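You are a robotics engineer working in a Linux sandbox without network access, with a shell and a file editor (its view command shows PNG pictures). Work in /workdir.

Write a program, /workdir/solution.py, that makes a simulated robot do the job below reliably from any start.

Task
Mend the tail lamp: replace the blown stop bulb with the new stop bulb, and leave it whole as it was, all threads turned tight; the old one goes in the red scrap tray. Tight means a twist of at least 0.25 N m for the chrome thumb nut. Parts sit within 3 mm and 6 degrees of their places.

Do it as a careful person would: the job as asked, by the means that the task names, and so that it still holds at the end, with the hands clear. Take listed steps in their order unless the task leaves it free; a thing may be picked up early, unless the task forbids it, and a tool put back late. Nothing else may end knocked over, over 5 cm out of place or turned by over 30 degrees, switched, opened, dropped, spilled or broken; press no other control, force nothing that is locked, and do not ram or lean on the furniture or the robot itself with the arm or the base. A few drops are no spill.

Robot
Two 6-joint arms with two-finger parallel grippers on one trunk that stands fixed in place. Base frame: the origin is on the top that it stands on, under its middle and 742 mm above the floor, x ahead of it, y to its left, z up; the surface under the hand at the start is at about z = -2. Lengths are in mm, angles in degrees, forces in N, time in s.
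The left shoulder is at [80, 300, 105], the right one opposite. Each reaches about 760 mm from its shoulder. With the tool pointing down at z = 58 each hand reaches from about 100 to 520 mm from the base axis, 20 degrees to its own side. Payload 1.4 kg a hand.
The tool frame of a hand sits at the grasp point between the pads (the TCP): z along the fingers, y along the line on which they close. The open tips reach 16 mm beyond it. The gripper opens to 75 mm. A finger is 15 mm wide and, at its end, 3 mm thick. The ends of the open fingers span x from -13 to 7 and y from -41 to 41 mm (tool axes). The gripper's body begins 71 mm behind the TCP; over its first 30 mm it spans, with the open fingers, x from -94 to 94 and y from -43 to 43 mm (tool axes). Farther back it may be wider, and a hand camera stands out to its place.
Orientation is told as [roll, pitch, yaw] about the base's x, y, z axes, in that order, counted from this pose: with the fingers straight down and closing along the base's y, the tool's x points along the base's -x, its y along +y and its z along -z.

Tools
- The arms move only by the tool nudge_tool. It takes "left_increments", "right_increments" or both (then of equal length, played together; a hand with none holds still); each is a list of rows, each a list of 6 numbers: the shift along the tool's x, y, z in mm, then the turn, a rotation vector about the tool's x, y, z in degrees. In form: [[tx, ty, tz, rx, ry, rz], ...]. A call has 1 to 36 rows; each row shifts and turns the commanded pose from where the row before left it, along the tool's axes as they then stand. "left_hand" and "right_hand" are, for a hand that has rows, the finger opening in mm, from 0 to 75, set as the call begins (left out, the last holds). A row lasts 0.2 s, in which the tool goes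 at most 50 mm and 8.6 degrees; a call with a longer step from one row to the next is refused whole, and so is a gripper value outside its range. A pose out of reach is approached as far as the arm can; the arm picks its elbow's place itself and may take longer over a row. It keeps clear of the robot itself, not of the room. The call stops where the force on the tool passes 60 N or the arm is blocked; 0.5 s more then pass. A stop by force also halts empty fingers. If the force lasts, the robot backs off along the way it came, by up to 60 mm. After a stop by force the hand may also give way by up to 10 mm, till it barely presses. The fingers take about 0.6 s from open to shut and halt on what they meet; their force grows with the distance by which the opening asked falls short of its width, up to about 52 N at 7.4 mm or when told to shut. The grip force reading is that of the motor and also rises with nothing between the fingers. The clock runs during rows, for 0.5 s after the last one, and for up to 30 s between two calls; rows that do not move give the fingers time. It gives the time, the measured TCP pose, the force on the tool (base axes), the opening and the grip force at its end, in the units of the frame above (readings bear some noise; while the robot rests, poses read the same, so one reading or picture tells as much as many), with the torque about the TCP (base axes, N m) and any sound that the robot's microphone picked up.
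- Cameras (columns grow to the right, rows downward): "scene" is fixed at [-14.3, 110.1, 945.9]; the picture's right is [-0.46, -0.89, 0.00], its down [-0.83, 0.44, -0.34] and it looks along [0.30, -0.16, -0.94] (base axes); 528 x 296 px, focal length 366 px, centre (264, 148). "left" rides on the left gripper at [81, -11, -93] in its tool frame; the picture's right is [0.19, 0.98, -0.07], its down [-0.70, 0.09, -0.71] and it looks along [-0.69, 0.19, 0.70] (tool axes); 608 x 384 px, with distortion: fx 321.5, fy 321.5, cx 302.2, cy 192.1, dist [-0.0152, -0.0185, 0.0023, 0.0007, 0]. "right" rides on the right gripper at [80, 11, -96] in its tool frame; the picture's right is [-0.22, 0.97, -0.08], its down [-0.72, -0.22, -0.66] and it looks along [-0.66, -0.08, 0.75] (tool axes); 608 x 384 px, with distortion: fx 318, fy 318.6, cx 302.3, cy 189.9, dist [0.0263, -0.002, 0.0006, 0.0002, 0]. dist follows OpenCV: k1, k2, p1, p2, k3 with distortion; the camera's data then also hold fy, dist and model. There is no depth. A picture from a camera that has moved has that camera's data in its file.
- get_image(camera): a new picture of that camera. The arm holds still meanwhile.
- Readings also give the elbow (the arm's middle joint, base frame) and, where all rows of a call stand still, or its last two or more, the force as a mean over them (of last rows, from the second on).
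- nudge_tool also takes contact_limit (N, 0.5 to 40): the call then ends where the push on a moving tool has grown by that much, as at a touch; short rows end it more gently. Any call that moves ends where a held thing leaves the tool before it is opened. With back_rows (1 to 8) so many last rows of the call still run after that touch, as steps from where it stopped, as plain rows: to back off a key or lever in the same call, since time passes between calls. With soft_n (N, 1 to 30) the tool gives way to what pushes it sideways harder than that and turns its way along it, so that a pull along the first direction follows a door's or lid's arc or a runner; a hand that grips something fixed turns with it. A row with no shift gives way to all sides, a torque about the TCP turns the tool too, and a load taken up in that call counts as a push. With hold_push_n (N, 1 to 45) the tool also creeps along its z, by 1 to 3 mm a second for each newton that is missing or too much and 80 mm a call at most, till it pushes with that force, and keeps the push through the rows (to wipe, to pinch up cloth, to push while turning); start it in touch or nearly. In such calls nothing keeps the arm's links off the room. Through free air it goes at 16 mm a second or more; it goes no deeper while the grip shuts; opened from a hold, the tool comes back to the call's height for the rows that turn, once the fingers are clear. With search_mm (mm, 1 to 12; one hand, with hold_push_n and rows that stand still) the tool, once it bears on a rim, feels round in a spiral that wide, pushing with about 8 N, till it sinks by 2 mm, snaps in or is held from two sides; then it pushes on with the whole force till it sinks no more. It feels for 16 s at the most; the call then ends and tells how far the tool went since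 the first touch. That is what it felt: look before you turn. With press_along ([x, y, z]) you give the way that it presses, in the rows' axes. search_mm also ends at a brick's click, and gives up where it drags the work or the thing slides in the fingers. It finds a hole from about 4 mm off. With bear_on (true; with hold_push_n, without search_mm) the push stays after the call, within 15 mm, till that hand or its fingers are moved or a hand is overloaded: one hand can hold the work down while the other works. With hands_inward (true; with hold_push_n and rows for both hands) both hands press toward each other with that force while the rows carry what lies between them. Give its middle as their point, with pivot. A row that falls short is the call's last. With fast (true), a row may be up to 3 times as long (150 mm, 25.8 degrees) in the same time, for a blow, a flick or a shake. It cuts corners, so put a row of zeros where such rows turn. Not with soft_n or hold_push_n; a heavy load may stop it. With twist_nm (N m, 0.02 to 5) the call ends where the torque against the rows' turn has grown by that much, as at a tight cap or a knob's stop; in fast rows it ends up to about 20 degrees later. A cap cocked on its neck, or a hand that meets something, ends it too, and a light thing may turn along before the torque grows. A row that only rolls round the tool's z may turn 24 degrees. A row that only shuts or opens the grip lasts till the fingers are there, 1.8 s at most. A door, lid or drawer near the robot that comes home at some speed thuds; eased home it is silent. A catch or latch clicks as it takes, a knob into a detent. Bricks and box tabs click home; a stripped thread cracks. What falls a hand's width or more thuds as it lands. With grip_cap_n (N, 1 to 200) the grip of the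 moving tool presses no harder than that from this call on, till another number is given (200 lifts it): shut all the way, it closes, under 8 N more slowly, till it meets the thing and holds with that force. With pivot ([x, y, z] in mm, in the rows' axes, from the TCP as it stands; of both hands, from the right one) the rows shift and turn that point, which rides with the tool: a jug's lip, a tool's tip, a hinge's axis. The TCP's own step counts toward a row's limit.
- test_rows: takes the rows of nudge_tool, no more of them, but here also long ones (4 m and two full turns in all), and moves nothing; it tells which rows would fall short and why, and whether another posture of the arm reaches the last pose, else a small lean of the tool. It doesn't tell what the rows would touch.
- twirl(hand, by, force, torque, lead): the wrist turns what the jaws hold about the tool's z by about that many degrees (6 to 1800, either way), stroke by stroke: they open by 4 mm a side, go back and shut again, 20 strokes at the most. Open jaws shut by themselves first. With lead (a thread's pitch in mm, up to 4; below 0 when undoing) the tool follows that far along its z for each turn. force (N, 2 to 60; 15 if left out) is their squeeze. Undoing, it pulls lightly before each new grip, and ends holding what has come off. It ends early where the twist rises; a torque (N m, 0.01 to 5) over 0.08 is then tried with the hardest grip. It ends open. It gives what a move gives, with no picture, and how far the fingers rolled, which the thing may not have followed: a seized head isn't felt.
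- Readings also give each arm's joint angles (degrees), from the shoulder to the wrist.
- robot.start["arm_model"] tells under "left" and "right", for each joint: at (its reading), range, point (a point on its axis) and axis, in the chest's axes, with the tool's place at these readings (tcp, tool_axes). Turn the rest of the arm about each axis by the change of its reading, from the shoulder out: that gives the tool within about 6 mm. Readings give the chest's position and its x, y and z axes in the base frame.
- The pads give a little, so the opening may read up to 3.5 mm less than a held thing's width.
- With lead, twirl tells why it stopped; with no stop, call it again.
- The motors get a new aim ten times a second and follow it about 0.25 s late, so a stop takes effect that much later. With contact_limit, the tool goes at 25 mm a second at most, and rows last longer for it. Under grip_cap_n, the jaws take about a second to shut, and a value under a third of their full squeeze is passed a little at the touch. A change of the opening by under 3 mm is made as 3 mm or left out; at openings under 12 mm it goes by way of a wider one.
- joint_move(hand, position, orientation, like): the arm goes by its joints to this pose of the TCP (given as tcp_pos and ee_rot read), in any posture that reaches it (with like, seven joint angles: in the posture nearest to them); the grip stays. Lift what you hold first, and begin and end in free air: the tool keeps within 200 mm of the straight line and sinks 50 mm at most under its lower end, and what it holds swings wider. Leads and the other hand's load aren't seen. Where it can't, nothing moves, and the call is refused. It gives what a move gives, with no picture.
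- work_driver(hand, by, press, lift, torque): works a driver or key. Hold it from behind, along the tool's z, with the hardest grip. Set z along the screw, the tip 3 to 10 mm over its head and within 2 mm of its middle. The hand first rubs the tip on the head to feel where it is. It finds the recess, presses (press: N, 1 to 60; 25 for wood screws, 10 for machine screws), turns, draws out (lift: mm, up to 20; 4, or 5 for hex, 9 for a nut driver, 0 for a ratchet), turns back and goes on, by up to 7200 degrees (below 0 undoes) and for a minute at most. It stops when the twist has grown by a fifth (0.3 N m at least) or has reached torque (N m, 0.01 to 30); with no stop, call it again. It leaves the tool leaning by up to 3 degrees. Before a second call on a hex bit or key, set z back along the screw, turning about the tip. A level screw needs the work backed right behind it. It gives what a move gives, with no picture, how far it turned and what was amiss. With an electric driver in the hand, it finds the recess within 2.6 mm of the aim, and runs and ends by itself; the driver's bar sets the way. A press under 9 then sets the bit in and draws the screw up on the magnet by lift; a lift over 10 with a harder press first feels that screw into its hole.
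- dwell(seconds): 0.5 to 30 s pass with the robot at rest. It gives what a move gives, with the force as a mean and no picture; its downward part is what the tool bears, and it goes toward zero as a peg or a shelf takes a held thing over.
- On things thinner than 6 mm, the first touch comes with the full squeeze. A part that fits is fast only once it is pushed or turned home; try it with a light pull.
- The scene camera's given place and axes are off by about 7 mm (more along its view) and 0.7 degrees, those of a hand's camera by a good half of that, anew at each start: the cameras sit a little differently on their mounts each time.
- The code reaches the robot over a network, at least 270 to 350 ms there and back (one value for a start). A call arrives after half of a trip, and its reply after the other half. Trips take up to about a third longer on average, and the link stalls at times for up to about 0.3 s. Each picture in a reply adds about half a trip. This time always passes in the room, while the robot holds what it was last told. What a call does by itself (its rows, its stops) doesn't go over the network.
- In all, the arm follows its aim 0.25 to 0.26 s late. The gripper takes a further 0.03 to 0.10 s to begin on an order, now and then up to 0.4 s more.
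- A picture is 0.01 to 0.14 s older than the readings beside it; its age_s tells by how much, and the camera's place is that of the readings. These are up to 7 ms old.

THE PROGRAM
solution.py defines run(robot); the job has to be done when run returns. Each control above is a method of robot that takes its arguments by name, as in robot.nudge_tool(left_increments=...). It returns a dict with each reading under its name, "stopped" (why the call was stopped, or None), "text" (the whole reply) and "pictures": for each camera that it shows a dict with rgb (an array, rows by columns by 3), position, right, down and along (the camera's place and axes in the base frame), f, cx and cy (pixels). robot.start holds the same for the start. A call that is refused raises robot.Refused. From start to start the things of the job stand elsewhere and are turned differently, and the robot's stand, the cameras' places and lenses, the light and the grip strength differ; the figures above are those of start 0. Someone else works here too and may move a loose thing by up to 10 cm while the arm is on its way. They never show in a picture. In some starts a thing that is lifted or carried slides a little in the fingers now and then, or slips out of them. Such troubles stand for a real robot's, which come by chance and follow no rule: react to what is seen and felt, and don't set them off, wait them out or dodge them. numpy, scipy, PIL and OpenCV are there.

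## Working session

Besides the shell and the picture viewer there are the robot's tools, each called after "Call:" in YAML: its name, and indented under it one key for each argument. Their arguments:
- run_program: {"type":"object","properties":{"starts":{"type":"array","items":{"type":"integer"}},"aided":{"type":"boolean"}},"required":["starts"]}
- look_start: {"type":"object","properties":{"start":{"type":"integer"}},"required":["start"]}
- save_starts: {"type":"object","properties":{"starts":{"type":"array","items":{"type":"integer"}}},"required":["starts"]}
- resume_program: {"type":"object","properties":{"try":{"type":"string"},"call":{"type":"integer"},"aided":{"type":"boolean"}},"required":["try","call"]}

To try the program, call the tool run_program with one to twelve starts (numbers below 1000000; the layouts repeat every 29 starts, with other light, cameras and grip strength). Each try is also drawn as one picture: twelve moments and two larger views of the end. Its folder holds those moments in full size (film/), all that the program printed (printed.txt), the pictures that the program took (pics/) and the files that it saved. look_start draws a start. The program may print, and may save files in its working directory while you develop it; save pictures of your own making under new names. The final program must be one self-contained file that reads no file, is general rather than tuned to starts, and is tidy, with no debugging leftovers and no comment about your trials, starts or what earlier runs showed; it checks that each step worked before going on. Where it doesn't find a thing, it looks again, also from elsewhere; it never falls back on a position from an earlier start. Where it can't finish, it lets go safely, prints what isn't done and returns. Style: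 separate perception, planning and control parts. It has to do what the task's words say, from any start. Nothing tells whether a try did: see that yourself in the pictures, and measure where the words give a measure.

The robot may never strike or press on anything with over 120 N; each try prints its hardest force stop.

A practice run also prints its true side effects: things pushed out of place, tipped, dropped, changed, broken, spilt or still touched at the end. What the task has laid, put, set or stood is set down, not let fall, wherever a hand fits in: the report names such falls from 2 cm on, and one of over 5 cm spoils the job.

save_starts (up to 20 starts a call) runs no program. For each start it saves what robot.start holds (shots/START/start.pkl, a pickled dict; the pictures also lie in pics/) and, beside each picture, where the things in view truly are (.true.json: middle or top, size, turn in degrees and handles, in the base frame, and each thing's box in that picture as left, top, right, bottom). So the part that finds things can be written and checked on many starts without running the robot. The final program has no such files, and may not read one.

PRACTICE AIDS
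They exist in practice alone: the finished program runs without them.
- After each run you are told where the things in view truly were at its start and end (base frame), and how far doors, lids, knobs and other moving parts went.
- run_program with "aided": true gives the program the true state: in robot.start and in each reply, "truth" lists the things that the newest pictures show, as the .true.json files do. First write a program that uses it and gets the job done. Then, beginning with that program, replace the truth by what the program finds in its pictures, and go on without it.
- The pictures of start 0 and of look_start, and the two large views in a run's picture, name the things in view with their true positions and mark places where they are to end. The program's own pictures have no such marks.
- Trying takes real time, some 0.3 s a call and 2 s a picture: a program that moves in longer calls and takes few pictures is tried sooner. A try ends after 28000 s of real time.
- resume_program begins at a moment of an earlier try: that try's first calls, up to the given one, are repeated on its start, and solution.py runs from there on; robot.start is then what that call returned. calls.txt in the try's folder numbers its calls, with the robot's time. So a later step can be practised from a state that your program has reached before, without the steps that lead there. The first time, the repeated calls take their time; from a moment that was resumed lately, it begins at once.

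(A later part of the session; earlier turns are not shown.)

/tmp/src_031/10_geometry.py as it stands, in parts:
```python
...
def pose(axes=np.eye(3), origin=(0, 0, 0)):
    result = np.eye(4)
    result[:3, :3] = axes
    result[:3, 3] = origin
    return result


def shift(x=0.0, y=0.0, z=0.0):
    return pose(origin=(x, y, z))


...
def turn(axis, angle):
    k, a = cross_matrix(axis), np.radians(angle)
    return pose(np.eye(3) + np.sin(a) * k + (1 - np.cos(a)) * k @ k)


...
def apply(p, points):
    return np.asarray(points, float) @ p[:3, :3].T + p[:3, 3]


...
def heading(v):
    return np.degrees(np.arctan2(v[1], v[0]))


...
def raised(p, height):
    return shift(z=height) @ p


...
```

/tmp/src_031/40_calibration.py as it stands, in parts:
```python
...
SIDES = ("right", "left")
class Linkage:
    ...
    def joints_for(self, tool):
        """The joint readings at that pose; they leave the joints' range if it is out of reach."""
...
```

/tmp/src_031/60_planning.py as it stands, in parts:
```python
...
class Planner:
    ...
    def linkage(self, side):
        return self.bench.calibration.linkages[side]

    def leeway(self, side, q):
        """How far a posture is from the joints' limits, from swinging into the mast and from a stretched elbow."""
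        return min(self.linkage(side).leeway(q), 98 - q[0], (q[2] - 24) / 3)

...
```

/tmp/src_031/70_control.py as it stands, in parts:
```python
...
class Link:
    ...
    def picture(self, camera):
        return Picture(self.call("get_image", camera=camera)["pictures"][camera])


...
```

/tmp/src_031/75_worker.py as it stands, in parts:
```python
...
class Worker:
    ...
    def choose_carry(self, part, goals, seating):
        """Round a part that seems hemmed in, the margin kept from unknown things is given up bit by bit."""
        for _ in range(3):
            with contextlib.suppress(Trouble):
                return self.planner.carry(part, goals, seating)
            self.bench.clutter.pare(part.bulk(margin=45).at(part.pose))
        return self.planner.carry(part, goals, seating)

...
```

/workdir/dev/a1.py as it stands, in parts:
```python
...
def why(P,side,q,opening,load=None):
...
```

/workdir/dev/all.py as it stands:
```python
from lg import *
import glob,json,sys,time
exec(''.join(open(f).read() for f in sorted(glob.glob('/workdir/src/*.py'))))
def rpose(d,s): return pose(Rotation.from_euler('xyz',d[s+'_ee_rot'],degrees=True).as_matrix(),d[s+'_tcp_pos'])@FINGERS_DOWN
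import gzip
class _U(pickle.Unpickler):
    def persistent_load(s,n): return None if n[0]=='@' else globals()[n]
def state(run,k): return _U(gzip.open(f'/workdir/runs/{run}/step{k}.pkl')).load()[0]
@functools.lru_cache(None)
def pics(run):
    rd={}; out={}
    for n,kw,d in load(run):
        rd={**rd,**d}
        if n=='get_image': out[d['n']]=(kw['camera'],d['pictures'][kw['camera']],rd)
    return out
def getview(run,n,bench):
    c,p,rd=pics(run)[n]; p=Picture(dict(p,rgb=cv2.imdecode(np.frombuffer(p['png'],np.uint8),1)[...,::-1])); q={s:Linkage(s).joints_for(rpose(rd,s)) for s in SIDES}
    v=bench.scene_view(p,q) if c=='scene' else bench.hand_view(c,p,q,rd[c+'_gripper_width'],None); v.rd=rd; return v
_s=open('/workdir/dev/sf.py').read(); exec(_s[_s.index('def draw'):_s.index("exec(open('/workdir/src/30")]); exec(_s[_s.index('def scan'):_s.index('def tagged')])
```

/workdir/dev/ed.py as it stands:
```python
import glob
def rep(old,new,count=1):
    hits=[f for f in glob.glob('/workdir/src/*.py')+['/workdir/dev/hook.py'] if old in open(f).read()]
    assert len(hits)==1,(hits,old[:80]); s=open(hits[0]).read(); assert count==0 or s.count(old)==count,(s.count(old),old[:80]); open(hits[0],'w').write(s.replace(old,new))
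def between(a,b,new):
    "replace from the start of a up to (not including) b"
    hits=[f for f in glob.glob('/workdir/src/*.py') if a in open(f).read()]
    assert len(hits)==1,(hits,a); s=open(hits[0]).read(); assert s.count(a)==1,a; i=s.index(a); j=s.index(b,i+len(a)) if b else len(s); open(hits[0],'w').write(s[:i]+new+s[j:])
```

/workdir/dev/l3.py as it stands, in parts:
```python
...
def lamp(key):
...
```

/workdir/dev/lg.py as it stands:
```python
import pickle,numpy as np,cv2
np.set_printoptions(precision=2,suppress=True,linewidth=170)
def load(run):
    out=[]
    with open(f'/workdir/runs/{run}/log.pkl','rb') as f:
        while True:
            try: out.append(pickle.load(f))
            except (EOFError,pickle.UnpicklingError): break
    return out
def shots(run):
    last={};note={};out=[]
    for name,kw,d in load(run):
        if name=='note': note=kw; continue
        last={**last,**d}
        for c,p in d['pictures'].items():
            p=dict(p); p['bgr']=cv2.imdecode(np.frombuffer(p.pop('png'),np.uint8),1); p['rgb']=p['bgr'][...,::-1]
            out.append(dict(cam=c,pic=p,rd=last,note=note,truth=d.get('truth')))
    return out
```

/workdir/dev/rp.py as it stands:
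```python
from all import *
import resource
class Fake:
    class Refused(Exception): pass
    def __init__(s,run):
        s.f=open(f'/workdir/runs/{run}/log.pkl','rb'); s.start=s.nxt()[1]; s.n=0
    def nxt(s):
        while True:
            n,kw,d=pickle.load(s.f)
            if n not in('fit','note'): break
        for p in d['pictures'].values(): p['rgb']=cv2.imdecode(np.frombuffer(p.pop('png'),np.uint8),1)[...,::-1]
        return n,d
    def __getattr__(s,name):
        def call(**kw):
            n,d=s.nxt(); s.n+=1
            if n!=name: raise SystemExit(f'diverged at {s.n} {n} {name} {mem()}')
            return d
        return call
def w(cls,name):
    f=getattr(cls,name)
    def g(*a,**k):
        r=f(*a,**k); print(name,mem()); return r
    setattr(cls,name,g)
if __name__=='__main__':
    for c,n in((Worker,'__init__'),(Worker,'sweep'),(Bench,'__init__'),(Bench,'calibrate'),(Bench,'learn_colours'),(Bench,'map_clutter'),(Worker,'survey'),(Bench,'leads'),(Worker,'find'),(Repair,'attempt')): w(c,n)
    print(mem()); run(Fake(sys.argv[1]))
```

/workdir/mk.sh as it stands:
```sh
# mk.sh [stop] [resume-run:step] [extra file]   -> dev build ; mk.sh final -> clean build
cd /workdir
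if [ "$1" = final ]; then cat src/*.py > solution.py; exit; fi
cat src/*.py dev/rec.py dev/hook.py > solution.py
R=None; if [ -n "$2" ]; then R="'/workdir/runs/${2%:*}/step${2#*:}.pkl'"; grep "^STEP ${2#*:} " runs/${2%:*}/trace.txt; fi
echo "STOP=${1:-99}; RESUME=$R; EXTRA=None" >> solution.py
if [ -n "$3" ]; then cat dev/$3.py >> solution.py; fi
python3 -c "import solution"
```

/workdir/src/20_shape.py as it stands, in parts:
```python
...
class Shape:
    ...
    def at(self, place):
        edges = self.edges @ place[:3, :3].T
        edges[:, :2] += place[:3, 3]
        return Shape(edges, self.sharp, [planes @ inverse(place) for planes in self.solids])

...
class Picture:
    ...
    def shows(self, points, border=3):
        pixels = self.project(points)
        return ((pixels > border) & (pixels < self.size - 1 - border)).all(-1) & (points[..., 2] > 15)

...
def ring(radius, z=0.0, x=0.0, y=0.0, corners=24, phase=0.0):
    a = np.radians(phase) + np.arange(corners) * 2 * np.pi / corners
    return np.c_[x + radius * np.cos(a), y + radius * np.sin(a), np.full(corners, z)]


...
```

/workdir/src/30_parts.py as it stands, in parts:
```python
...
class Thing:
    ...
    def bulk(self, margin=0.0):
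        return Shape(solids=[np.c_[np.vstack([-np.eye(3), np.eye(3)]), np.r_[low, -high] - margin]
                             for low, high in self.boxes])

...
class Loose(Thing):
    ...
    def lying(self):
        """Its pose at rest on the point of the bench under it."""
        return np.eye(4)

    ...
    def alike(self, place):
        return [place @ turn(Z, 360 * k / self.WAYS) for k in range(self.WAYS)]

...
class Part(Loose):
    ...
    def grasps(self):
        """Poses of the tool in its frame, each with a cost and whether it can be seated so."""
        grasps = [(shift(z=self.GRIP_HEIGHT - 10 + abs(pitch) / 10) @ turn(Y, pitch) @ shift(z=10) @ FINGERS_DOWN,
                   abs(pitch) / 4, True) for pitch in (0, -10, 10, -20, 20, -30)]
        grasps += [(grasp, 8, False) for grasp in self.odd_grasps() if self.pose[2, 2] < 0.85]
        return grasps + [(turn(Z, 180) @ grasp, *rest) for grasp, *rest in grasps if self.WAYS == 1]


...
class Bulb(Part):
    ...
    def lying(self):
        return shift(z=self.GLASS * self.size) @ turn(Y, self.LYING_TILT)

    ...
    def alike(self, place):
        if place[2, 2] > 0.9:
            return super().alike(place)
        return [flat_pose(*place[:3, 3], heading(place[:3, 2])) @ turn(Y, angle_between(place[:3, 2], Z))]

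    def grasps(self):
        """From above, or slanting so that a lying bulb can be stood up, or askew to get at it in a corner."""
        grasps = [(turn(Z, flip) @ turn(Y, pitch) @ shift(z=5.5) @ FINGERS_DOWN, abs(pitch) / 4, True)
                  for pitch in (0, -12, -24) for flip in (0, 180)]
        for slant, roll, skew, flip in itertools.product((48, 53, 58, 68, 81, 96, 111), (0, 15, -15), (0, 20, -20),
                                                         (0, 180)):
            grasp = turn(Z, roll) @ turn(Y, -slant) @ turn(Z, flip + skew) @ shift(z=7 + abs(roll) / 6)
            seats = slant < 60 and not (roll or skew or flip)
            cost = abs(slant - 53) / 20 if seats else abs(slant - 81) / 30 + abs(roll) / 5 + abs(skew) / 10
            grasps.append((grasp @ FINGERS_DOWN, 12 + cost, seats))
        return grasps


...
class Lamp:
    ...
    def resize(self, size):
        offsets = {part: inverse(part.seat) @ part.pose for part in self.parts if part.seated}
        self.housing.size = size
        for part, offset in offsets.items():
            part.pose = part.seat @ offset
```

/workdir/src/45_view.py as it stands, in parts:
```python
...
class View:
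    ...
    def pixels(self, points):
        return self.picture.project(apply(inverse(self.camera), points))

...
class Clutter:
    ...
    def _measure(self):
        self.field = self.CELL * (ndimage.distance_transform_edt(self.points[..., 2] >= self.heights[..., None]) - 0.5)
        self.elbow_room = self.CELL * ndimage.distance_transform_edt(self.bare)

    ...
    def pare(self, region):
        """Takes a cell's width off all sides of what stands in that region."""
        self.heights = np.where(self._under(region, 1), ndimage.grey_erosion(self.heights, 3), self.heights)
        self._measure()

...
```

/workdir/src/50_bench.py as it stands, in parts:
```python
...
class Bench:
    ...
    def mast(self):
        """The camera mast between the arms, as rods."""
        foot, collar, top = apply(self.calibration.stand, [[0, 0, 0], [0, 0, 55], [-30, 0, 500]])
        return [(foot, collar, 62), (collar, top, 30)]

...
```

```bash
cd /workdir; ls runs/031_start144 runs/031_start144/film | head -40; grep -v '^  #' runs/031_start144/trace.txt | grep -n 'new bulb' | cut -c1-200; cat dev/o.py | head -30; cat dev/pl.py
```

```text
runs/031_start144:
calls.txt
film
film.png
log.pkl
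pics
printed.txt
solution.py
step1.pkl
step2.pkl
step3.pkl
step4.pkl
step5.pkl
step6.pkl
trace.txt

runs/031_start144/film:
00_0s.png
01_23s.png
02_50s.png
03_98s.png
04_187s.png
05_238s.png
06_314s.png
07_396s.png
08_503s.png
09_671s.png
10_834s.png
11_997s.png
1:STEP 0 find the lamp, the tray and the new bulb call 0 t 0.0 cpu 2
19:leads new bulb [[82.0, -3.0], [70.0, 203.0], [535.0, 28.0], [72.0, 394.0], [574.0, -67.0]] 14.1
21:confirm new bulb 38 m0.51 score 0.19 [81.4 -9.8 11.6] tilt 81.2 yaw -76.7 
127:STEP 6 put in the new bulb call 251 t 849.1 cpu 255
129:confirm new bulb 253 m0.49 score 0.52 [81.  -9.5 11.8] tilt 81.0 yaw -76.7  ERR [-0.2  0.8 -0. ] ttilt 81
130:TROUBLE 253 the new bulb can't be reached
131:TROUBLE 253 the new bulb can't be reached
132:TROUBLE 253 the new bulb can't be reached
133:TROUBLE 253 the new bulb can't be reached
135:confirm new bulb 255 m0.49 score 0.37 [81.4 -9.5 12. ] tilt 81.1 yaw -65.0  ERR [-0.   0.8  0.2] ttilt 81
136:TROUBLE 255 the new bulb can't be reached
137:TROUBLE 255 the new bulb can't be reached
138:TROUBLE 255 the new bulb can't be reached
139:TROUBLE 255 the new bulb can't be reached
141:confirm new bulb 257 m0.50 score 0.52 [81.3 -9.7 11.7] tilt 81.0 yaw -71.7  ERR [-0.1  0.6 -0.1] ttilt 81
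142:TROUBLE 257 the new bulb can't be reached
143:TROUBLE 257 the new bulb can't be reached
144:TROUBLE 257 the new bulb can't be reached
145:TROUBLE 257 the new bulb can't be reached
147:confirm new bulb 259 m0.53 score 0.54 [81.  -9.8 11.2] tilt 81.0 yaw -75.0  ERR [-0.4  0.5 -0.6] ttilt 81
148:TROUBLE 259 the new bulb can't be reached
149:TROUBLE 259 the new bulb can't be reached
150:TROUBLE 259 the new bulb can't be reached
151:TROUBLE 259 the new bulb can't be reached
153:confirm new bulb 261 m0.51 score 0.41 [ 80.9 -10.7  10.6] tilt 81.1 yaw -70.0  ERR [-2.2 -1.  -1.2] ttilt 81
154:TROUBLE 261 the new bulb can't be reached
155:TROUBLE 261 the new bulb can't be reached
156:TROUBLE 261 the new bulb can't be reached
157:TROUBLE 261 the new bulb can't be reached
from lg import *
import sys
# o.py run cols scale WxH n[:fitindex,..|-][@x,y] ...   overlays of fits on picture after call n (crop centred on last shown fit)
L=load(sys.argv[1]); cols=int(sys.argv[2]); sc=float(sys.argv[3]); W,H=map(int,sys.argv[4].split('x')); P={}; F={}
for n,kw,d in L:
    if n=='fit': F.setdefault(kw['n'],[]).append(kw)
    elif n=='get_image': P[d['n']]=list(d['pictures'].values())[0]['png']
out=[]
for s in sys.argv[5:]:
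    s,*c=s.split('@'); n,*k=s.split(':'); n=int(n); im=cv2.imdecode(np.frombuffer(P[n],np.uint8),1); im=cv2.resize((255*(im/255)**.8).astype(np.uint8),None,fx=sc,fy=sc,interpolation=cv2.INTER_CUBIC if sc>1 else cv2.INTER_AREA)
    fs=F.get(n,[]); fs=fs if not k else [] if k[0]=='-' else [fs[int(i)] for i in k[0].split(',')]
    for f,col in zip(fs[::-1],[(0,255,0),(255,0,255),(0,255,255),(255,255,0)]*5):
        for p in f['px']: cv2.circle(im,tuple(int(v) for v in ((p+.5)*sc-.5)*16),14,col,-1,cv2.LINE_AA,4)
    m=np.array(list(map(float,c[0].split(','))))*sc if c else (fs[-1]['px'].min(0)+fs[-1]['px'].max(0))/2*sc if fs and len(fs[-1]['px']) and W<im.shape[1] else np.array(im.shape[1::-1])/2
    im=cv2.getRectSubPix(im,(W,H),(float(m[0]),float(m[1]))); cv2.putText(im,s,(3,14),0,.45,(0,255,255),1); out.append(im)
while len(out)%cols: out.append(out[0]*0)
cv2.imwrite('/workdir/dev/m.png',np.vstack([np.hstack(out[i:i+cols]) for i in range(0,len(out),cols)]))
import glob,json,sys,time
exec(''.join(open(f).read() for f in sorted(glob.glob('/workdir/src/*.py'))))
def fake(s,yaw):
    T={}
    for f in glob.glob(f'/workdir/shots/{s}/pics/*.true.json')+glob.glob(f'/workdir/shots/{s+29}/pics/*.true.json'):
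        for t in json.load(open(f))['things']: T.setdefault(t['name'],t)
    t=T['chrome lamp surround']; mounts={k:pose(origin=(80,y,-95)) for k,y in (('right',11),('left',-11))}
    b=Bench(mounts,flat_pose(*t['centre'][:2],-3,t['yaw'])); b.lamp.resize(t['size'][0]/260)
    t=T['red scrap tray']; b.tray.pose=flat_pose(*t['centre'][:2],0,t['yaw'])
    c=T['new stop bulb']['centre'] if 'new stop bulb' in T else (300,-100); b.lamp.new_bulb.pose=flat_pose(*c[:2],0,yaw)@shift(10)@b.lamp.new_bulb.lying()
    C=b.clutter=Clutter.__new__(Clutter); C.points=C.CORNER+C.CELL*np.moveaxis(np.indices(C.CELLS),0,-1); F=C.points[:,:,0]; H=np.zeros(F.shape[:2])
    for n,t in T.items():
        if 'centre' not in t: continue
        p=apply(inverse(flat_pose(*t['centre'][:2],0,t['yaw'])),F); m=(abs(p[...,0])<t['size'][0]/2+5)&(abs(p[...,1])<t['size'][1]/2+5)
        if 'leaflet' in n: H[m]=((p[...,1]+t['size'][1]/2)*1.4+10)[m]
        elif any(k in n for k in ('block','tub','aerosol','tape')): H[m]=t['foot_top_z'][1]+15
    C.field=10*(ndimage.distance_transform_edt(C.points[...,2]>=H[...,None])-.5); C.elbow_room=10*ndimage.distance_transform_edt(H==0)
    j=Repair.__new__(Repair); j.bench=b; j.planner=Planner(b); return j
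for s in map(int,sys.argv[1:]) if len(sys.argv)>1 else range(29):
    t0=time.time(); out=[s]
    try:
        j=fake(s,0); P=j.planner; L=j.bench.lamp
        for n in L.nuts[::-1]:
            sp=j.spots_for(n); st=P.stroke(n); c,g=P.destination(st.side,n,st.grasp,sp); n.pose,n.seated=g,False
            out.append(f'{st.side[0]}{np.ptp(st.yaws):.0f}p{angle_between(st.grasp[:3,2],-Z):.0f}/{c:.0f}')
        for p in (L.surround,L.lens):
            sp=j.spots_for(p); c=P.carry(p,sp,False); g=P.destination(c.side,p,c.grasp,sp)[1]; out.append(f'{p.name[:3]} {c.side[0]}{c.cost:.0f}p{angle_between(c.grasp[:3,2],-Z):.0f} d{distance(g,p.seat):.0f}')
            p.in_hand=inverse(c.grasp); q=[P.linkage(c.side).joints_for(raised(x@c.grasp,p.RISE)) for x in (c.start,g)]; out.append(len(P.route(c.side,*q,p.width,p))); p.in_hand=None; p.pose,p.seated=g,False
        b=L.old_bulb; tray=j.bench.tray
        goals=[(shift(*tray.pose[:2,3],tray.FLOOR)@turn(Z,yaw)@shift(8)@st,c) for st,c in b.settings() for yaw in range(0,360,20)]
        c=P.carry(b,goals,False); g=P.destination(c.side,b,c.grasp,c.goals)[1]; out.append(f"old {c.side[0]}{c.cost:.0f}{'' if c.goals is goals else 'RELAY'} s{angle_between(c.grasp[:3,2],-Z):.0f} lean{angle_between(g[:3,2],Z):.0f} new"); b.pose,b.seated=None,False
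        b=L.new_bulb; p0=b.pose; goals=[(p,0.) for p in b.alike(b.seat)]
        for yaw in range(0,360,60):
            b.pose=shift(*apply(p0,-10*Z)[:2])@turn(Z,yaw)@shift(10)@b.lying()
            try: c=P.carry(b,goals,True); out.append(f"{c.side[0]}{c.cost:.0f}{'' if c.goals is goals else 'R'}")
            except Trouble: out.append('FAIL')
    except Trouble as e: out.append(f'TROUBLE {e}')
    print(*out,f'{time.time()-t0:.0f}s',flush=True)
```

```bash
cd /workdir/dev && python3 o.py 031_start144 2 1 608x384 253:- 38:- && cat > a3.py <<'E'
from a1 import *
j=state('031_start144',6); P=j.planner; b=j.bench.lamp.new_bulb
print(b.pose[:3,3],heading(b.pose[:3,2]),j.bench.calibration.stand[:3,3],j.bench.lamp.housing.pose[:3,3],heading(j.bench.lamp.housing.pose[:3,0]))
for _ in range(3): j.bench.clutter.pare(b.bulk(margin=45).at(b.pose))
R=[]
start=b.alike(b.pose)[0]; G=b.grasps(); b.pose=None
for g,c,s in G:
    for side in SIDES:
        t=start@g; qs=[P.linkage(side).joints_for(x) for x in (t,raised(t,b.RISE))]; lw=min(P.leeway(side,q) for q in qs)
        if lw>-6:
            w=min((why(P,side,q,b.opening) for q in qs),key=lambda w:w[1]); R.append((w[1],side,round(lw,1),qs[0],w))
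for r in sorted(R,key=lambda r:-r[0])[:14]: print(*r[1:4],*r[4])
E
python3 a3.py
```

```text
[81.4 -9.8 11.6] -66.76744457983501 [ 4.1 -3.5  1.8] [257.6  70.    0. ] -134.8435295808077
right -0.1 [ 74.8  -3.7 137.2  31.5  80.5 118.1] mast0 -7.2 [  7.  -21.5  16.    0. ] [ 60.1 -17.5   2.6]
right 1.5 [ 72.7  12.3 117.7  54.7  77.2 116.5] mast0 -7.3 [  7.  -21.5  16.    0. ] [ 59.7 -18.9  11.1]
left 23.6 [ 74.4  18.1 109.3  47.7  74.3  27.9] mast0 -7.3 [  7.  -21.5  16.    0. ] [ 59.7 -18.9  11.1]
right 3.5 [ 68.    5.1 129.6  41.1  69.2 114.5] mast0 -8.2 [  7.  -21.5  16.    0. ] [ 59.2 -17.5  11.1]
left 17.5 [74.4 30.5 94.6 63.6 73.4 24.1] mast0 -8.2 [  7.  -21.5  16.    0. ] [ 59.2 -17.5  11.1]
right 4.3 [ 64.3   1.  138.4  29.9  62.3 113.7] mast0 -8.7 [  7.  -21.5  16.    0. ] [ 58.8 -16.5  11.3]
left 5.6 [74.6 40.4 82.8 75.9 73.2 21.3] mast0 -8.7 [  7.  -21.5  16.    0. ] [ 58.8 -16.5  11.3]
right 25.9 [ 72.1   5.6 126.4  28.6  60.8 -15.5] mast0 -9.6 [ 7.  21.5 16.   0. ] [ 58.4 -14.6  12.1]
right 24.2 [ 73.8   8.7 121.6  34.2  63.8 -15.8] mast0 -9.7 [-4.  21.5 16.   0. ] [59.4 -4.5 14.8]
right 21.7 [ 76.3   6.6 122.9  33.8  64.3 -33.1] mast0 -9.8 [-4.  21.5 16.   0. ] [ 58.7 -11.8  12.8]
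left 16.9 [ 78.8  30.3  92.8  64.2  72.6 -11.4] mast0 -9.9 [  7.  -21.5  16.    0. ] [59.2 -2.2 13. ]
right -1.6 [ 77.6  22.5 103.4  69.8  85.2 119.6] mast0 -9.9 [  7.  -34.5 -35.    0. ] [ 58.2 -11.6  63.3]
left 23.0 [ 75.    4.6 125.7  29.1  76.5  32.5] mast0 -9.9 [  7.  -34.5 -35.    0. ] [ 58.2 -11.6  63.3]
right 20.9 [ 77.1  15.4 112.1  44.7  69.5 -15.9] mast0 -10.0 [-4.  21.5 16.   0. ] [59.1 -5.2 12.6]
```

View /workdir/dev/m.png

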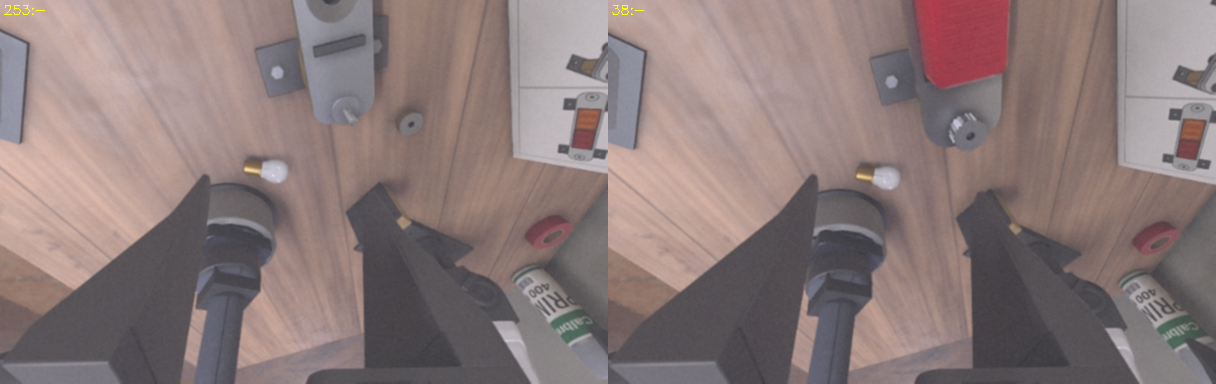

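View /workdir/runs/031_start144/film/11_997s.png

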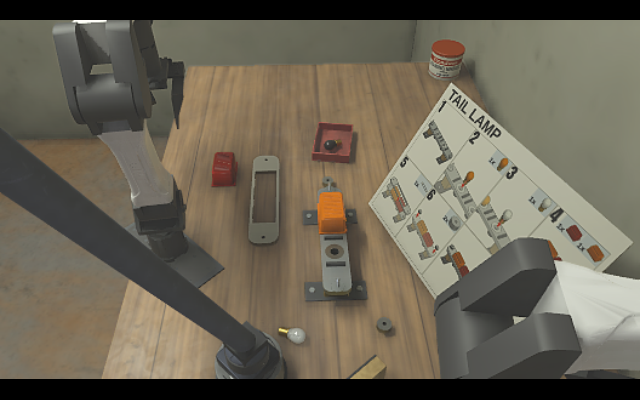

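```bash
cd /workdir/dev && cat > a4.py <<'E'
from a1 import *
out=[]
for run,k,ns in (('031_start144',6,[253,None]),('031_start140',1,[None]),('031_start141',1,[None])):
    j=state(run,k); b=j.bench
    for n in ns:
      for m in ([n] if n else list(pics(run))[:8]):
        v=getview(run,m,b); S=b.calibration.stand
        if not v.shows(apply(S,[20,0,30])): continue
        im=cv2.resize(v.picture.raw[...,::-1],None,fx=2.5,fy=2.5,interpolation=cv2.INTER_CUBIC); im=(255*(im/255)**.7).astype(np.uint8)
        for r,z,c in ((50,-2,(0,255,0)),(50,25,(0,255,255)),(40,50,(255,0,255)),(30,100,(255,255,0))):
            for p in v.pixels(apply(S,ring(r,z,corners=36))): cv2.circle(im,tuple(int(x) for x in (p+.5)*2.5),1,c,-1)
        c=v.pixels(apply(S,[10,0,40]))*2.5; im=cv2.getRectSubPix(im,(420,420),(float(c[0]),float(c[1]))); cv2.putText(im,f'{run[-3:]} {m}',(3,14),0,.5,(0,255,255),1); out.append(im)
out=out[:6]
while len(out)%3: out.append(out[0]*0)
cv2.imwrite('m.png',np.vstack([np.hstack(out[i:i+3]) for i in range(0,len(out),3)]))
E
python3 a4.py
```

```text
(no output)
```

View /workdir/dev/m.png

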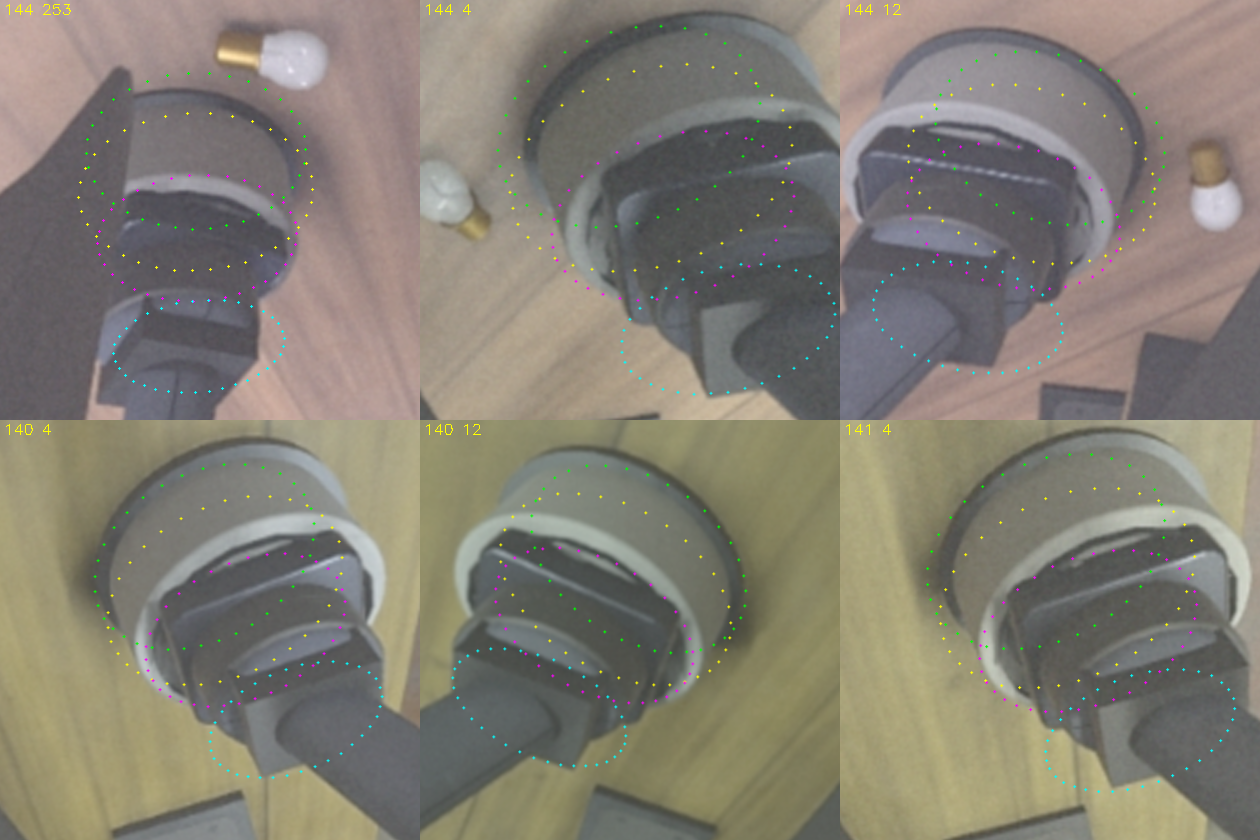

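```bash
cd /workdir/dev && sed -i 's/((50,-2,(0,255,0)),(50,25,(0,255,255)),(40,50,(255,0,255)),(30,100,(255,255,0)))/((60,-2,(0,255,0)),(60,45,(0,255,255)),(45,85,(255,0,255)),(30,115,(255,255,0)))/; s/ring(r,z,corners=36)/ring(r,z,-14,corners=36)/' a4.py && python3 a4.py && cat > e1.py <<'E'
from ed import *
rep('''[[0, 0, 0], [0, 0, 55], [-30, 0, 500]])
        return [(foot, collar, 62), (collar, top, 30)]''','''[[-14, 0, 0], [-14, 0, 55], [-30, 0, 500]])
        return [(foot, collar, 60), (collar, top, 33)]''')
E
python3 e1.py; cat > a3.py <<'E'
from a1 import *
j=state('031_start144',6); b=j.bench.lamp.new_bulb; p0=b.pose; H=j.bench.clutter.heights.copy()
goals=[(p,0.) for p in b.alike(b.seat)]
for yaw in [-67]+list(range(0,360,30)):
    j.bench.clutter.heights=H.copy(); j.bench.clutter._measure()
    b.pose=shift(*apply(p0,-10*Z)[:2])@turn(Z,yaw)@shift(10)@b.lying(); t=time.time()
    try: c=j.choose_carry(b,goals,True); print(yaw,c.side,round(c.cost),c.goals is goals,j.planner.linkage(c.side).joints_for(c.start@c.grasp),round(time.time()-t))
    except Trouble: print(yaw,'FAIL')
E
timeout 500 python3 a3.py
```

```text
-67 left 45 False [ 76.8  18.3 107.8  48.1  74.4  10.2] 5
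0 left 47 False [  77.    13.4  113.6   56.4   61.7 -102.4] 5
30 left 44 False [ 71.9  15.5 112.9  53.5  53.7 -70.6] 5
60 right 23 True [80.  42.1 78.5 75.9 81.2 14.1] 0
90 left 46 False [ 75.9  -9.6 142.3  12.7  70.6   0.8] 4
120 FAIL
150 right 34 False [ 78.6  24.8 100.4  63.9  84.4  81.3] 3
180 FAIL
210 left 57 False [ 77.8  23.7 101.7  65.6  84.8  87. ] 3
240 FAIL
270 right 52 False [ 78.7   8.3 120.2  35.9  72.5  -9.9] 3
300 left 44 False [ 75.9  16.6 110.2  45.9  74.7  16.5] 3
330 left 45 False [ 75.8   9.5 118.6  37.9  78.6  27. ] 3
```

View /workdir/dev/m.png

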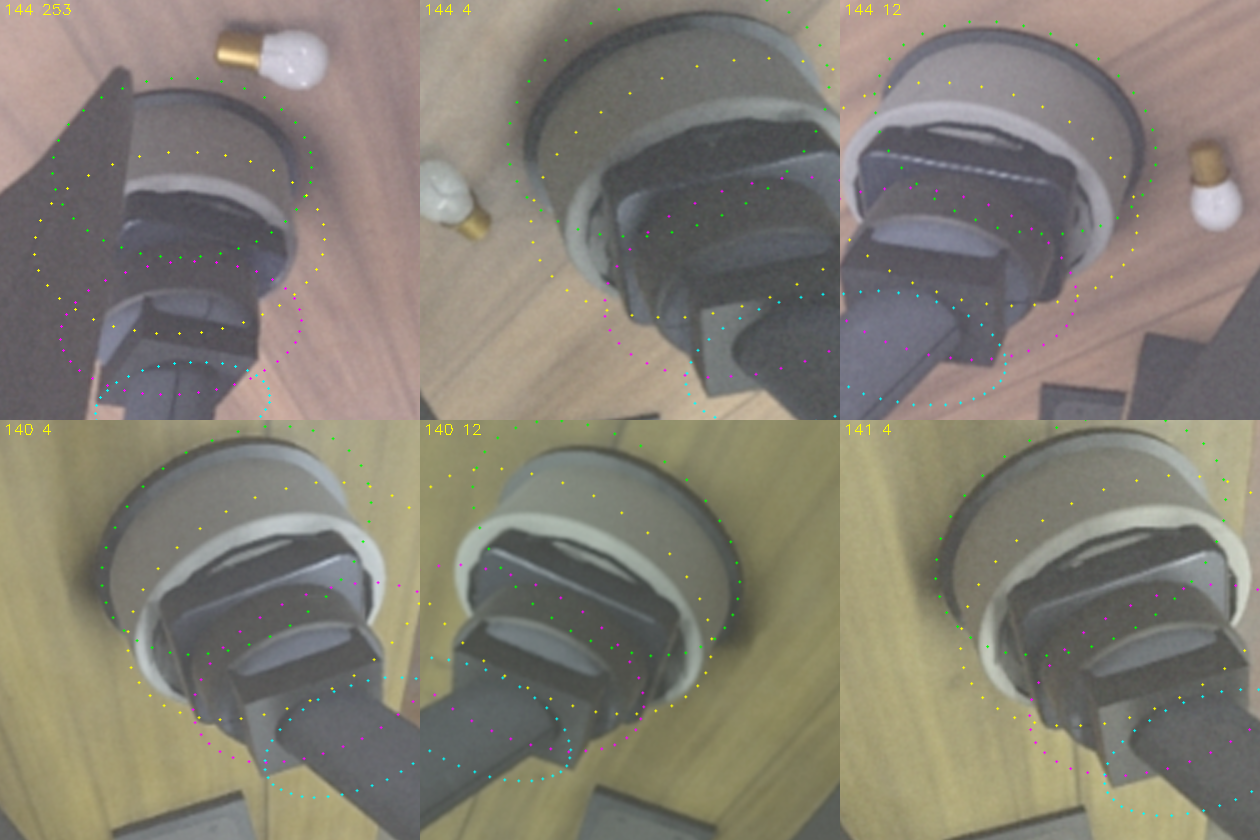

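```bash
cd /workdir/dev && cat > e1.py <<'E'
from ed import *
rep('''[[-14, 0, 0], [-14, 0, 55], [-30, 0, 500]])
        return [(foot, collar, 60), (collar, top, 33)]''','''[[-10, 0, 0], [-10, 0, 48], [-30, 0, 500]])
        return [(foot, collar, 56), (collar, top, 30)]''')
rep('''        for slant, roll, skew, flip in itertools.product((48, 53, 58, 68, 81, 96, 111), (0, 15, -15), (0, 20, -20),
                                                         (0, 180)):
''','''        slants, rolls, skews = (48, 53, 58, 68, 81, 96, 111), (0, 15, -15), (0, 20, -20, 35, -35)
        for slant, roll, skew, flip in itertools.product(slants, rolls, skews, (0, 180)):
''')
rep("abs(roll) / 5 + abs(skew) / 10","abs(roll) / 5 + (skew / 14) ** 2")
E
python3 e1.py; sed -i 's/range(0,360,30)/range(0,360,15)/' a3.py; timeout 560 python3 a3.py
```

```text
-67 left 45 False [ 76.8  18.3 107.8  48.1  74.4  10.2] 4
0 left 46 False [  77.    13.4  113.6   56.4   61.7 -102.4] 4
15 left 45 False [ 73.4  12.7 115.9  48.9  56.  -69.4] 4
30 left 44 False [ 71.9  15.5 112.9  53.5  53.7 -70.6] 4
45 right 23 True [76.1 38.7 84.3 71.8 77.3 24.6] 0
60 right 23 True [80.  42.1 78.5 75.9 81.2 14.1] 0
75 right 28 True [84.2 44.1 74.9 78.3 85.4  4. ] 0
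90 left 46 False [ 77.8   7.1 121.1  37.8  72.7  -4.1] 4
105 right 50 False [ 80.2  14.3 112.5  40.7  68.9 -28. ] 4
120 left 54 False [ 74.6  -1.7 133.1  28.5  79.1  57.8] 4
135 left 49 False [ 78.2  -3.8 134.3  27.1  84.9  60.7] 4
150 right 33 False [ 78.6  24.8 100.4  63.9  84.4  81.3] 4
165 right 59 False [ 80.6  23.9 100.9  65.   87.7  88.7] 4
180 right 61 False [ 82.6  22.3 102.3  65.   91.   96.2] 4
195 left 53 False [ 79.7  22.8 102.2  66.7  88.   94.3] 4
210 left 55 False [ 77.8  23.7 101.7  65.6  84.8  87. ] 3
225 left 52 False [ 81.5  26.4  96.9  72.8  91.3 104.9] 4
240 FAIL
255 right 57 False [ 76.1   4.8 125.6  30.8  75.1  22.7] 4
270 right 51 False [ 78.7   8.3 120.2  35.9  72.5  -9.9] 4
285 left 46 False [ 78.   20.1 105.3  50.7  74.2   3. ] 5
300 left 44 False [ 75.9  16.6 110.2  45.9  74.7  16.5] 4
315 right 33 True [ 66.4   0.2 137.9  28.6  67.4 108.9] 0
330 left 45 False [ 75.8   9.5 118.6  37.9  78.6  27. ] 5
345 left 47 False [ 75.4   5.9 123.   34.9  81.6  41.5] 6
```

```bash
cd /workdir && sh mk.sh; df -h /workdir | tail -1
```

```text
/dev/vda        252G  4.5G   77G   6% /
```

Call:
run_program:
  starts: [144,133,164,143,167,159]
  aided: true

```text
start 144: the program ran to its end; ended at 1739 s after 635 calls; force stops 0; side effects: none; picture: runs/032_start144/film.png
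truly, at the start (base frame, mm): amber tail lens middle [294.0, 100.0, 65.0], turned -134.0 degrees; red tail lens middle [238.0, 43.0, 65.0], turned -134.0 degrees; chrome lamp surround middle [266.0, 72.0, 54.0], turned -134.0 degrees; new stop bulb middle [88.0, 0.0, 7.0], turned 172.0 degrees; chrome thumb nut middle [347.0, 154.0, 66.0], turned 90.0 degrees; chrome thumb nut middle [186.0, -11.0, 66.0], turned 36.0 degrees; red scrap tray inside top [501.0, 284.0, 0.0], turned -144.0 degrees; red scrap tray middle [501.0, 284.0, 9.0], turned -144.0 degrees; tail lamp leaflet middle [412.0, -113.0, 125.0], turned -116.0 degrees; spares block middle [98.0, -141.0, 27.0], turned 83.0 degrees
truly, at the end (base frame, mm): amber tail lens middle [294.0, 100.0, 65.0], turned -134.0 degrees; red tail lens middle [238.0, 43.0, 65.0], turned -134.0 degrees; chrome lamp surround middle [266.0, 71.0, 54.0], turned -135.0 degrees; chrome thumb nut middle [347.0, 154.0, 66.0], turned 163.0 degrees; chrome thumb nut middle [186.0, -11.0, 66.0], turned 139.0 degrees; blown stop bulb middle [495.0, 280.0, 11.0], turned -56.0 degrees; red scrap tray inside top [503.0, 284.0, 0.0], turned -144.0 degrees; insulating tape roll middle [196.0, -504.0, 7.0], turned -111.0 degrees; primer aerosol middle [102.0, -633.0, 96.0], turned -147.0 degrees; spares block middle [98.0, -141.0, 27.0], turned 83.0 degrees; tail lamp leaflet middle [413.0, -120.0, 125.0], turned -114.0 degrees; red scrap tray middle [503.0, 284.0, 9.0], turned -144.0 degrees

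start 133: the program ran to its end; ended at 1796 s after 654 calls; force stops 0; side effects: none; picture: runs/032_start133/film.png
truly, at the start (base frame, mm): amber tail lens middle [217.0, 36.0, 64.0], turned -93.0 degrees; red tail lens middle [213.0, -45.0, 64.0], turned -93.0 degrees; chrome lamp surround middle [215.0, -4.0, 52.0], turned -93.0 degrees; new stop bulb middle [287.0, -119.0, 5.0], turned 2.0 degrees; chrome thumb nut middle [221.0, 113.0, 66.0], turned -164.0 degrees; chrome thumb nut middle [209.0, -121.0, 64.0], turned -93.0 degrees; red scrap tray inside top [217.0, 188.0, -2.0], turned 82.0 degrees; spares block middle [199.0, -315.0, 24.0], turned 126.0 degrees; red scrap tray middle [217.0, 188.0, 7.0], turned 82.0 degrees; tail lamp leaflet middle [430.0, -9.0, 118.0], turned -92.0 degrees; insulating tape roll middle [516.0, -547.0, 4.0], turned -41.0 degrees; bearing grease tub middle [544.0, 578.0, 36.0], turned -86.0 degrees; primer aerosol middle [502.0, -642.0, 87.0], turned -72.0 degrees
truly, at the end (base frame, mm): amber tail lens middle [217.0, 36.0, 64.0], turned -93.0 degrees; red tail lens middle [213.0, -45.0, 64.0], turned -93.0 degrees; chrome lamp surround middle [215.0, -4.0, 52.0], turned -93.0 degrees; chrome thumb nut middle [221.0, 113.0, 64.0], turned -21.0 degrees; chrome thumb nut middle [209.0, -121.0, 64.0], turned 70.0 degrees; blown stop bulb middle [216.0, 185.0, 9.0], turned -45.0 degrees; red scrap tray inside top [218.0, 191.0, -2.0], turned 82.0 degrees; spares block middle [199.0, -315.0, 24.0], turned 126.0 degrees; red scrap tray middle [218.0, 191.0, 7.0], turned 82.0 degrees; insulating tape roll middle [516.0, -547.0, 4.0], turned -41.0 degrees; primer aerosol middle [502.0, -642.0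, 87.0], turned -72.0 degrees

start 164: the program ran to its end; ended at 1634 s after 616 calls; force stops 0; side effects: none; picture: runs/032_start164/film.png
truly, at the start (base frame, mm): amber tail lens middle [289.0, -31.0, 65.0], turned -105.0 degrees; red tail lens middle [269.0, -107.0, 65.0], turned -105.0 degrees; chrome lamp surround middle [279.0, -69.0, 54.0], turned -105.0 degrees; new stop bulb middle [265.0, -259.0, 8.0], turned -22.0 degrees; chrome thumb nut middle [308.0, 41.0, 65.0], turned -105.0 degrees; chrome thumb nut middle [250.0, -178.0, 66.0], turned -138.0 degrees; red scrap tray inside top [363.0, 107.0, 1.0], turned -100.0 degrees; tail lamp leaflet middle [559.0, -183.0, 128.0], turned -108.0 degrees; red scrap tray middle [363.0, 107.0, 10.0], turned -100.0 degrees; spares block middle [228.0, -400.0, 9.0], turned -145.0 degrees; insulating tape roll middle [523.0, -601.0, 7.0], turned -126.0 degrees; bearing grease tub middle [731.0, 420.0, 42.0], turned -115.0 degrees; primer aerosol middle [438.0, -722.0, 91.0], turned -114.0 degrees
truly, at the end (base frame, mm): amber tail lens middle [289.0, -31.0, 65.0], turned -105.0 degrees; red tail lens middle [270.0, -106.0, 65.0], turned -105.0 degrees; chrome lamp surround middle [279.0, -69.0, 54.0], turned -105.0 degrees; chrome thumb nut middle [308.0, 41.0, 65.0], turned -131.0 degrees; chrome thumb nut middle [250.0, -178.0, 65.0], turned 148.0 degrees; blown stop bulb middle [366.0, 111.0, 12.0], turned -59.0 degrees; red scrap tray inside top [363.0, 107.0, 1.0], turned -100.0 degrees; spares block middle [228.0, -400.0, 9.0], turned -145.0 degrees; primer aerosol middle [438.0, -722.0, 91.0], turned -114.0 degrees; red scrap tray middle [363.0, 107.0, 10.0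], turned -100.0 degrees; insulating tape roll middle [523.0, -601.0, 7.0], turned -126.0 degrees

start 143: the program ran to its end; ended at 1977 s after 771 calls; force stops 0; side effects: none; picture: runs/032_start143/film.png
truly, at the start (base frame, mm): amber tail lens middle [198.0, 186.0, 55.0], turned -80.0 degrees; red tail lens middle [211.0, 112.0, 55.0], turned -80.0 degrees; chrome lamp surround middle [204.0, 149.0, 44.0], turned -80.0 degrees; new stop bulb middle [249.0, -13.0, 0.0], turned 99.0 degrees; chrome thumb nut middle [185.0, 257.0, 56.0], turned -80.0 degrees; chrome thumb nut middle [223.0, 41.0, 56.0], turned -80.0 degrees; tail lamp leaflet middle [444.0, 105.0, 123.0], turned -77.0 degrees; red scrap tray middle [188.0, 465.0, 4.0], turned -84.0 degrees; spares block middle [298.0, -106.0, 1.0], turned -28.0 degrees; primer aerosol middle [632.0, -421.0, 91.0], turned -61.0 degrees; insulating tape roll middle [666.0, -295.0, 0.0], turned -43.0 degrees
truly, at the end (base frame, mm): amber tail lens middle [198.0, 186.0, 55.0], turned -80.0 degrees; red tail lens middle [211.0, 112.0, 55.0], turned -80.0 degrees; chrome lamp surround middle [203.0, 150.0, 44.0], turned -80.0 degrees; chrome thumb nut middle [185.0, 257.0, 56.0], turned -169.0 degrees; chrome thumb nut middle [223.0, 41.0, 56.0], turned 18.0 degrees; blown stop bulb middle [183.0, 452.0, 5.0], turned 69.0 degrees; red scrap tray inside top [188.0, 465.0, -6.0], turned -84.0 degrees; red scrap tray middle [188.0, 465.0, 4.0], turned -84.0 degrees; spares block middle [298.0, -106.0, 1.0], turned -28.0 degrees; bearing grease tub middle [382.0, 774.0, 34.0], turned 1.0 degrees

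start 167: the program ran to its end; ended at 1494 s after 561 calls; force stops 0; side effects: none; picture: runs/032_start167/film.png
truly, at the start (base frame, mm): amber tail lens middle [253.0, -90.0, 66.0], turned -55.0 degrees; red tail lens middle [302.0, -161.0, 66.0], turned -55.0 degrees; chrome lamp surround middle [278.0, -126.0, 54.0], turned -55.0 degrees; new stop bulb middle [258.0, -416.0, 4.0], turned 160.0 degrees; chrome thumb nut middle [348.0, -228.0, 67.0], turned -55.0 degrees; red scrap tray inside top [109.0, 138.0, -4.0], turned -64.0 degrees; spares block middle [470.0, -321.0, 25.0], turned -27.0 degrees; red scrap tray middle [109.0, 138.0, 5.0], turned -64.0 degrees; tail lamp leaflet middle [512.0, -6.0, 128.0], turned -45.0 degrees; bearing grease tub middle [216.0, 589.0, 36.0], turned -63.0 degrees; insulating tape roll middle [785.0, -354.0, 2.0], turned 143.0 degrees
truly, at the end (base frame, mm): amber tail lens middle [253.0, -90.0, 66.0], turned -55.0 degrees; red tail lens middle [302.0, -161.0, 66.0], turned -55.0 degrees; chrome lamp surround middle [279.0, -126.0, 54.0], turned -55.0 degrees; chrome thumb nut middle [207.0, -23.0, 67.0], turned -97.0 degrees; chrome thumb nut middle [348.0, -228.0, 67.0], turned -122.0 degrees; blown stop bulb middle [123.0, 141.0, 8.0], turned -21.0 degrees; red scrap tray inside top [109.0, 138.0, -4.0], turned -64.0 degrees; bearing grease tub middle [216.0, 589.0, 36.0], turned -63.0 degrees; red scrap tray middle [109.0, 138.0, 5.0], turned -64.0 degrees; spares block middle [470.0, -321.0, 25.0], turned -27.0 degrees

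start 159: the program ran to its end; ended at 1740 s after 613 calls; force stops 0; side effects: none; picture: runs/032_start159/film.png
truly, at the start (base frame, mm): amber tail lens middle [281.0, 10.0, 63.0], turned -89.0 degrees; red tail lens middle [282.0, -74.0, 63.0], turned -89.0 degrees; chrome lamp surround middle [282.0, -32.0, 51.0], turned -89.0 degrees; new stop bulb middle [411.0, -179.0, 1.0], turned -81.0 degrees; chrome thumb nut middle [279.0, 90.0, 65.0], turned -37.0 degrees; chrome thumb nut middle [284.0, -154.0, 64.0], turned -89.0 degrees; spares block middle [283.0, -366.0, 3.0], turned -32.0 degrees; red scrap tray middle [304.0, 145.0, 4.0], turned -157.0 degrees; tail lamp leaflet middle [600.0, -163.0, 115.0], turned -89.0 degrees; insulating tape roll middle [611.0, -504.0, 0.0], turned -128.0 degrees; bearing grease tub middle [592.0, 607.0, 32.0], turned -78.0 degrees; primer aerosol middle [656.0, -653.0, 95.0], turned -92.0 degrees
truly, at the end (base frame, mm): amber tail lens middle [280.0, 10.0, 63.0], turned -89.0 degrees; red tail lens middle [282.0, -74.0, 63.0], turned -89.0 degrees; chrome lamp surround middle [281.0, -33.0, 51.0], turned -89.0 degrees; chrome thumb nut middle [279.0, 90.0, 64.0], turned -50.0 degrees; chrome thumb nut middle [284.0, -154.0, 64.0], turned -107.0 degrees; blown stop bulb middle [219.0, 225.0, 2.0], turned -43.0 degrees; spares block middle [283.0, -366.0, 3.0], turned -32.0 degrees; red scrap tray middle [304.0, 145.0, 4.0], turned -157.0 degrees
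```

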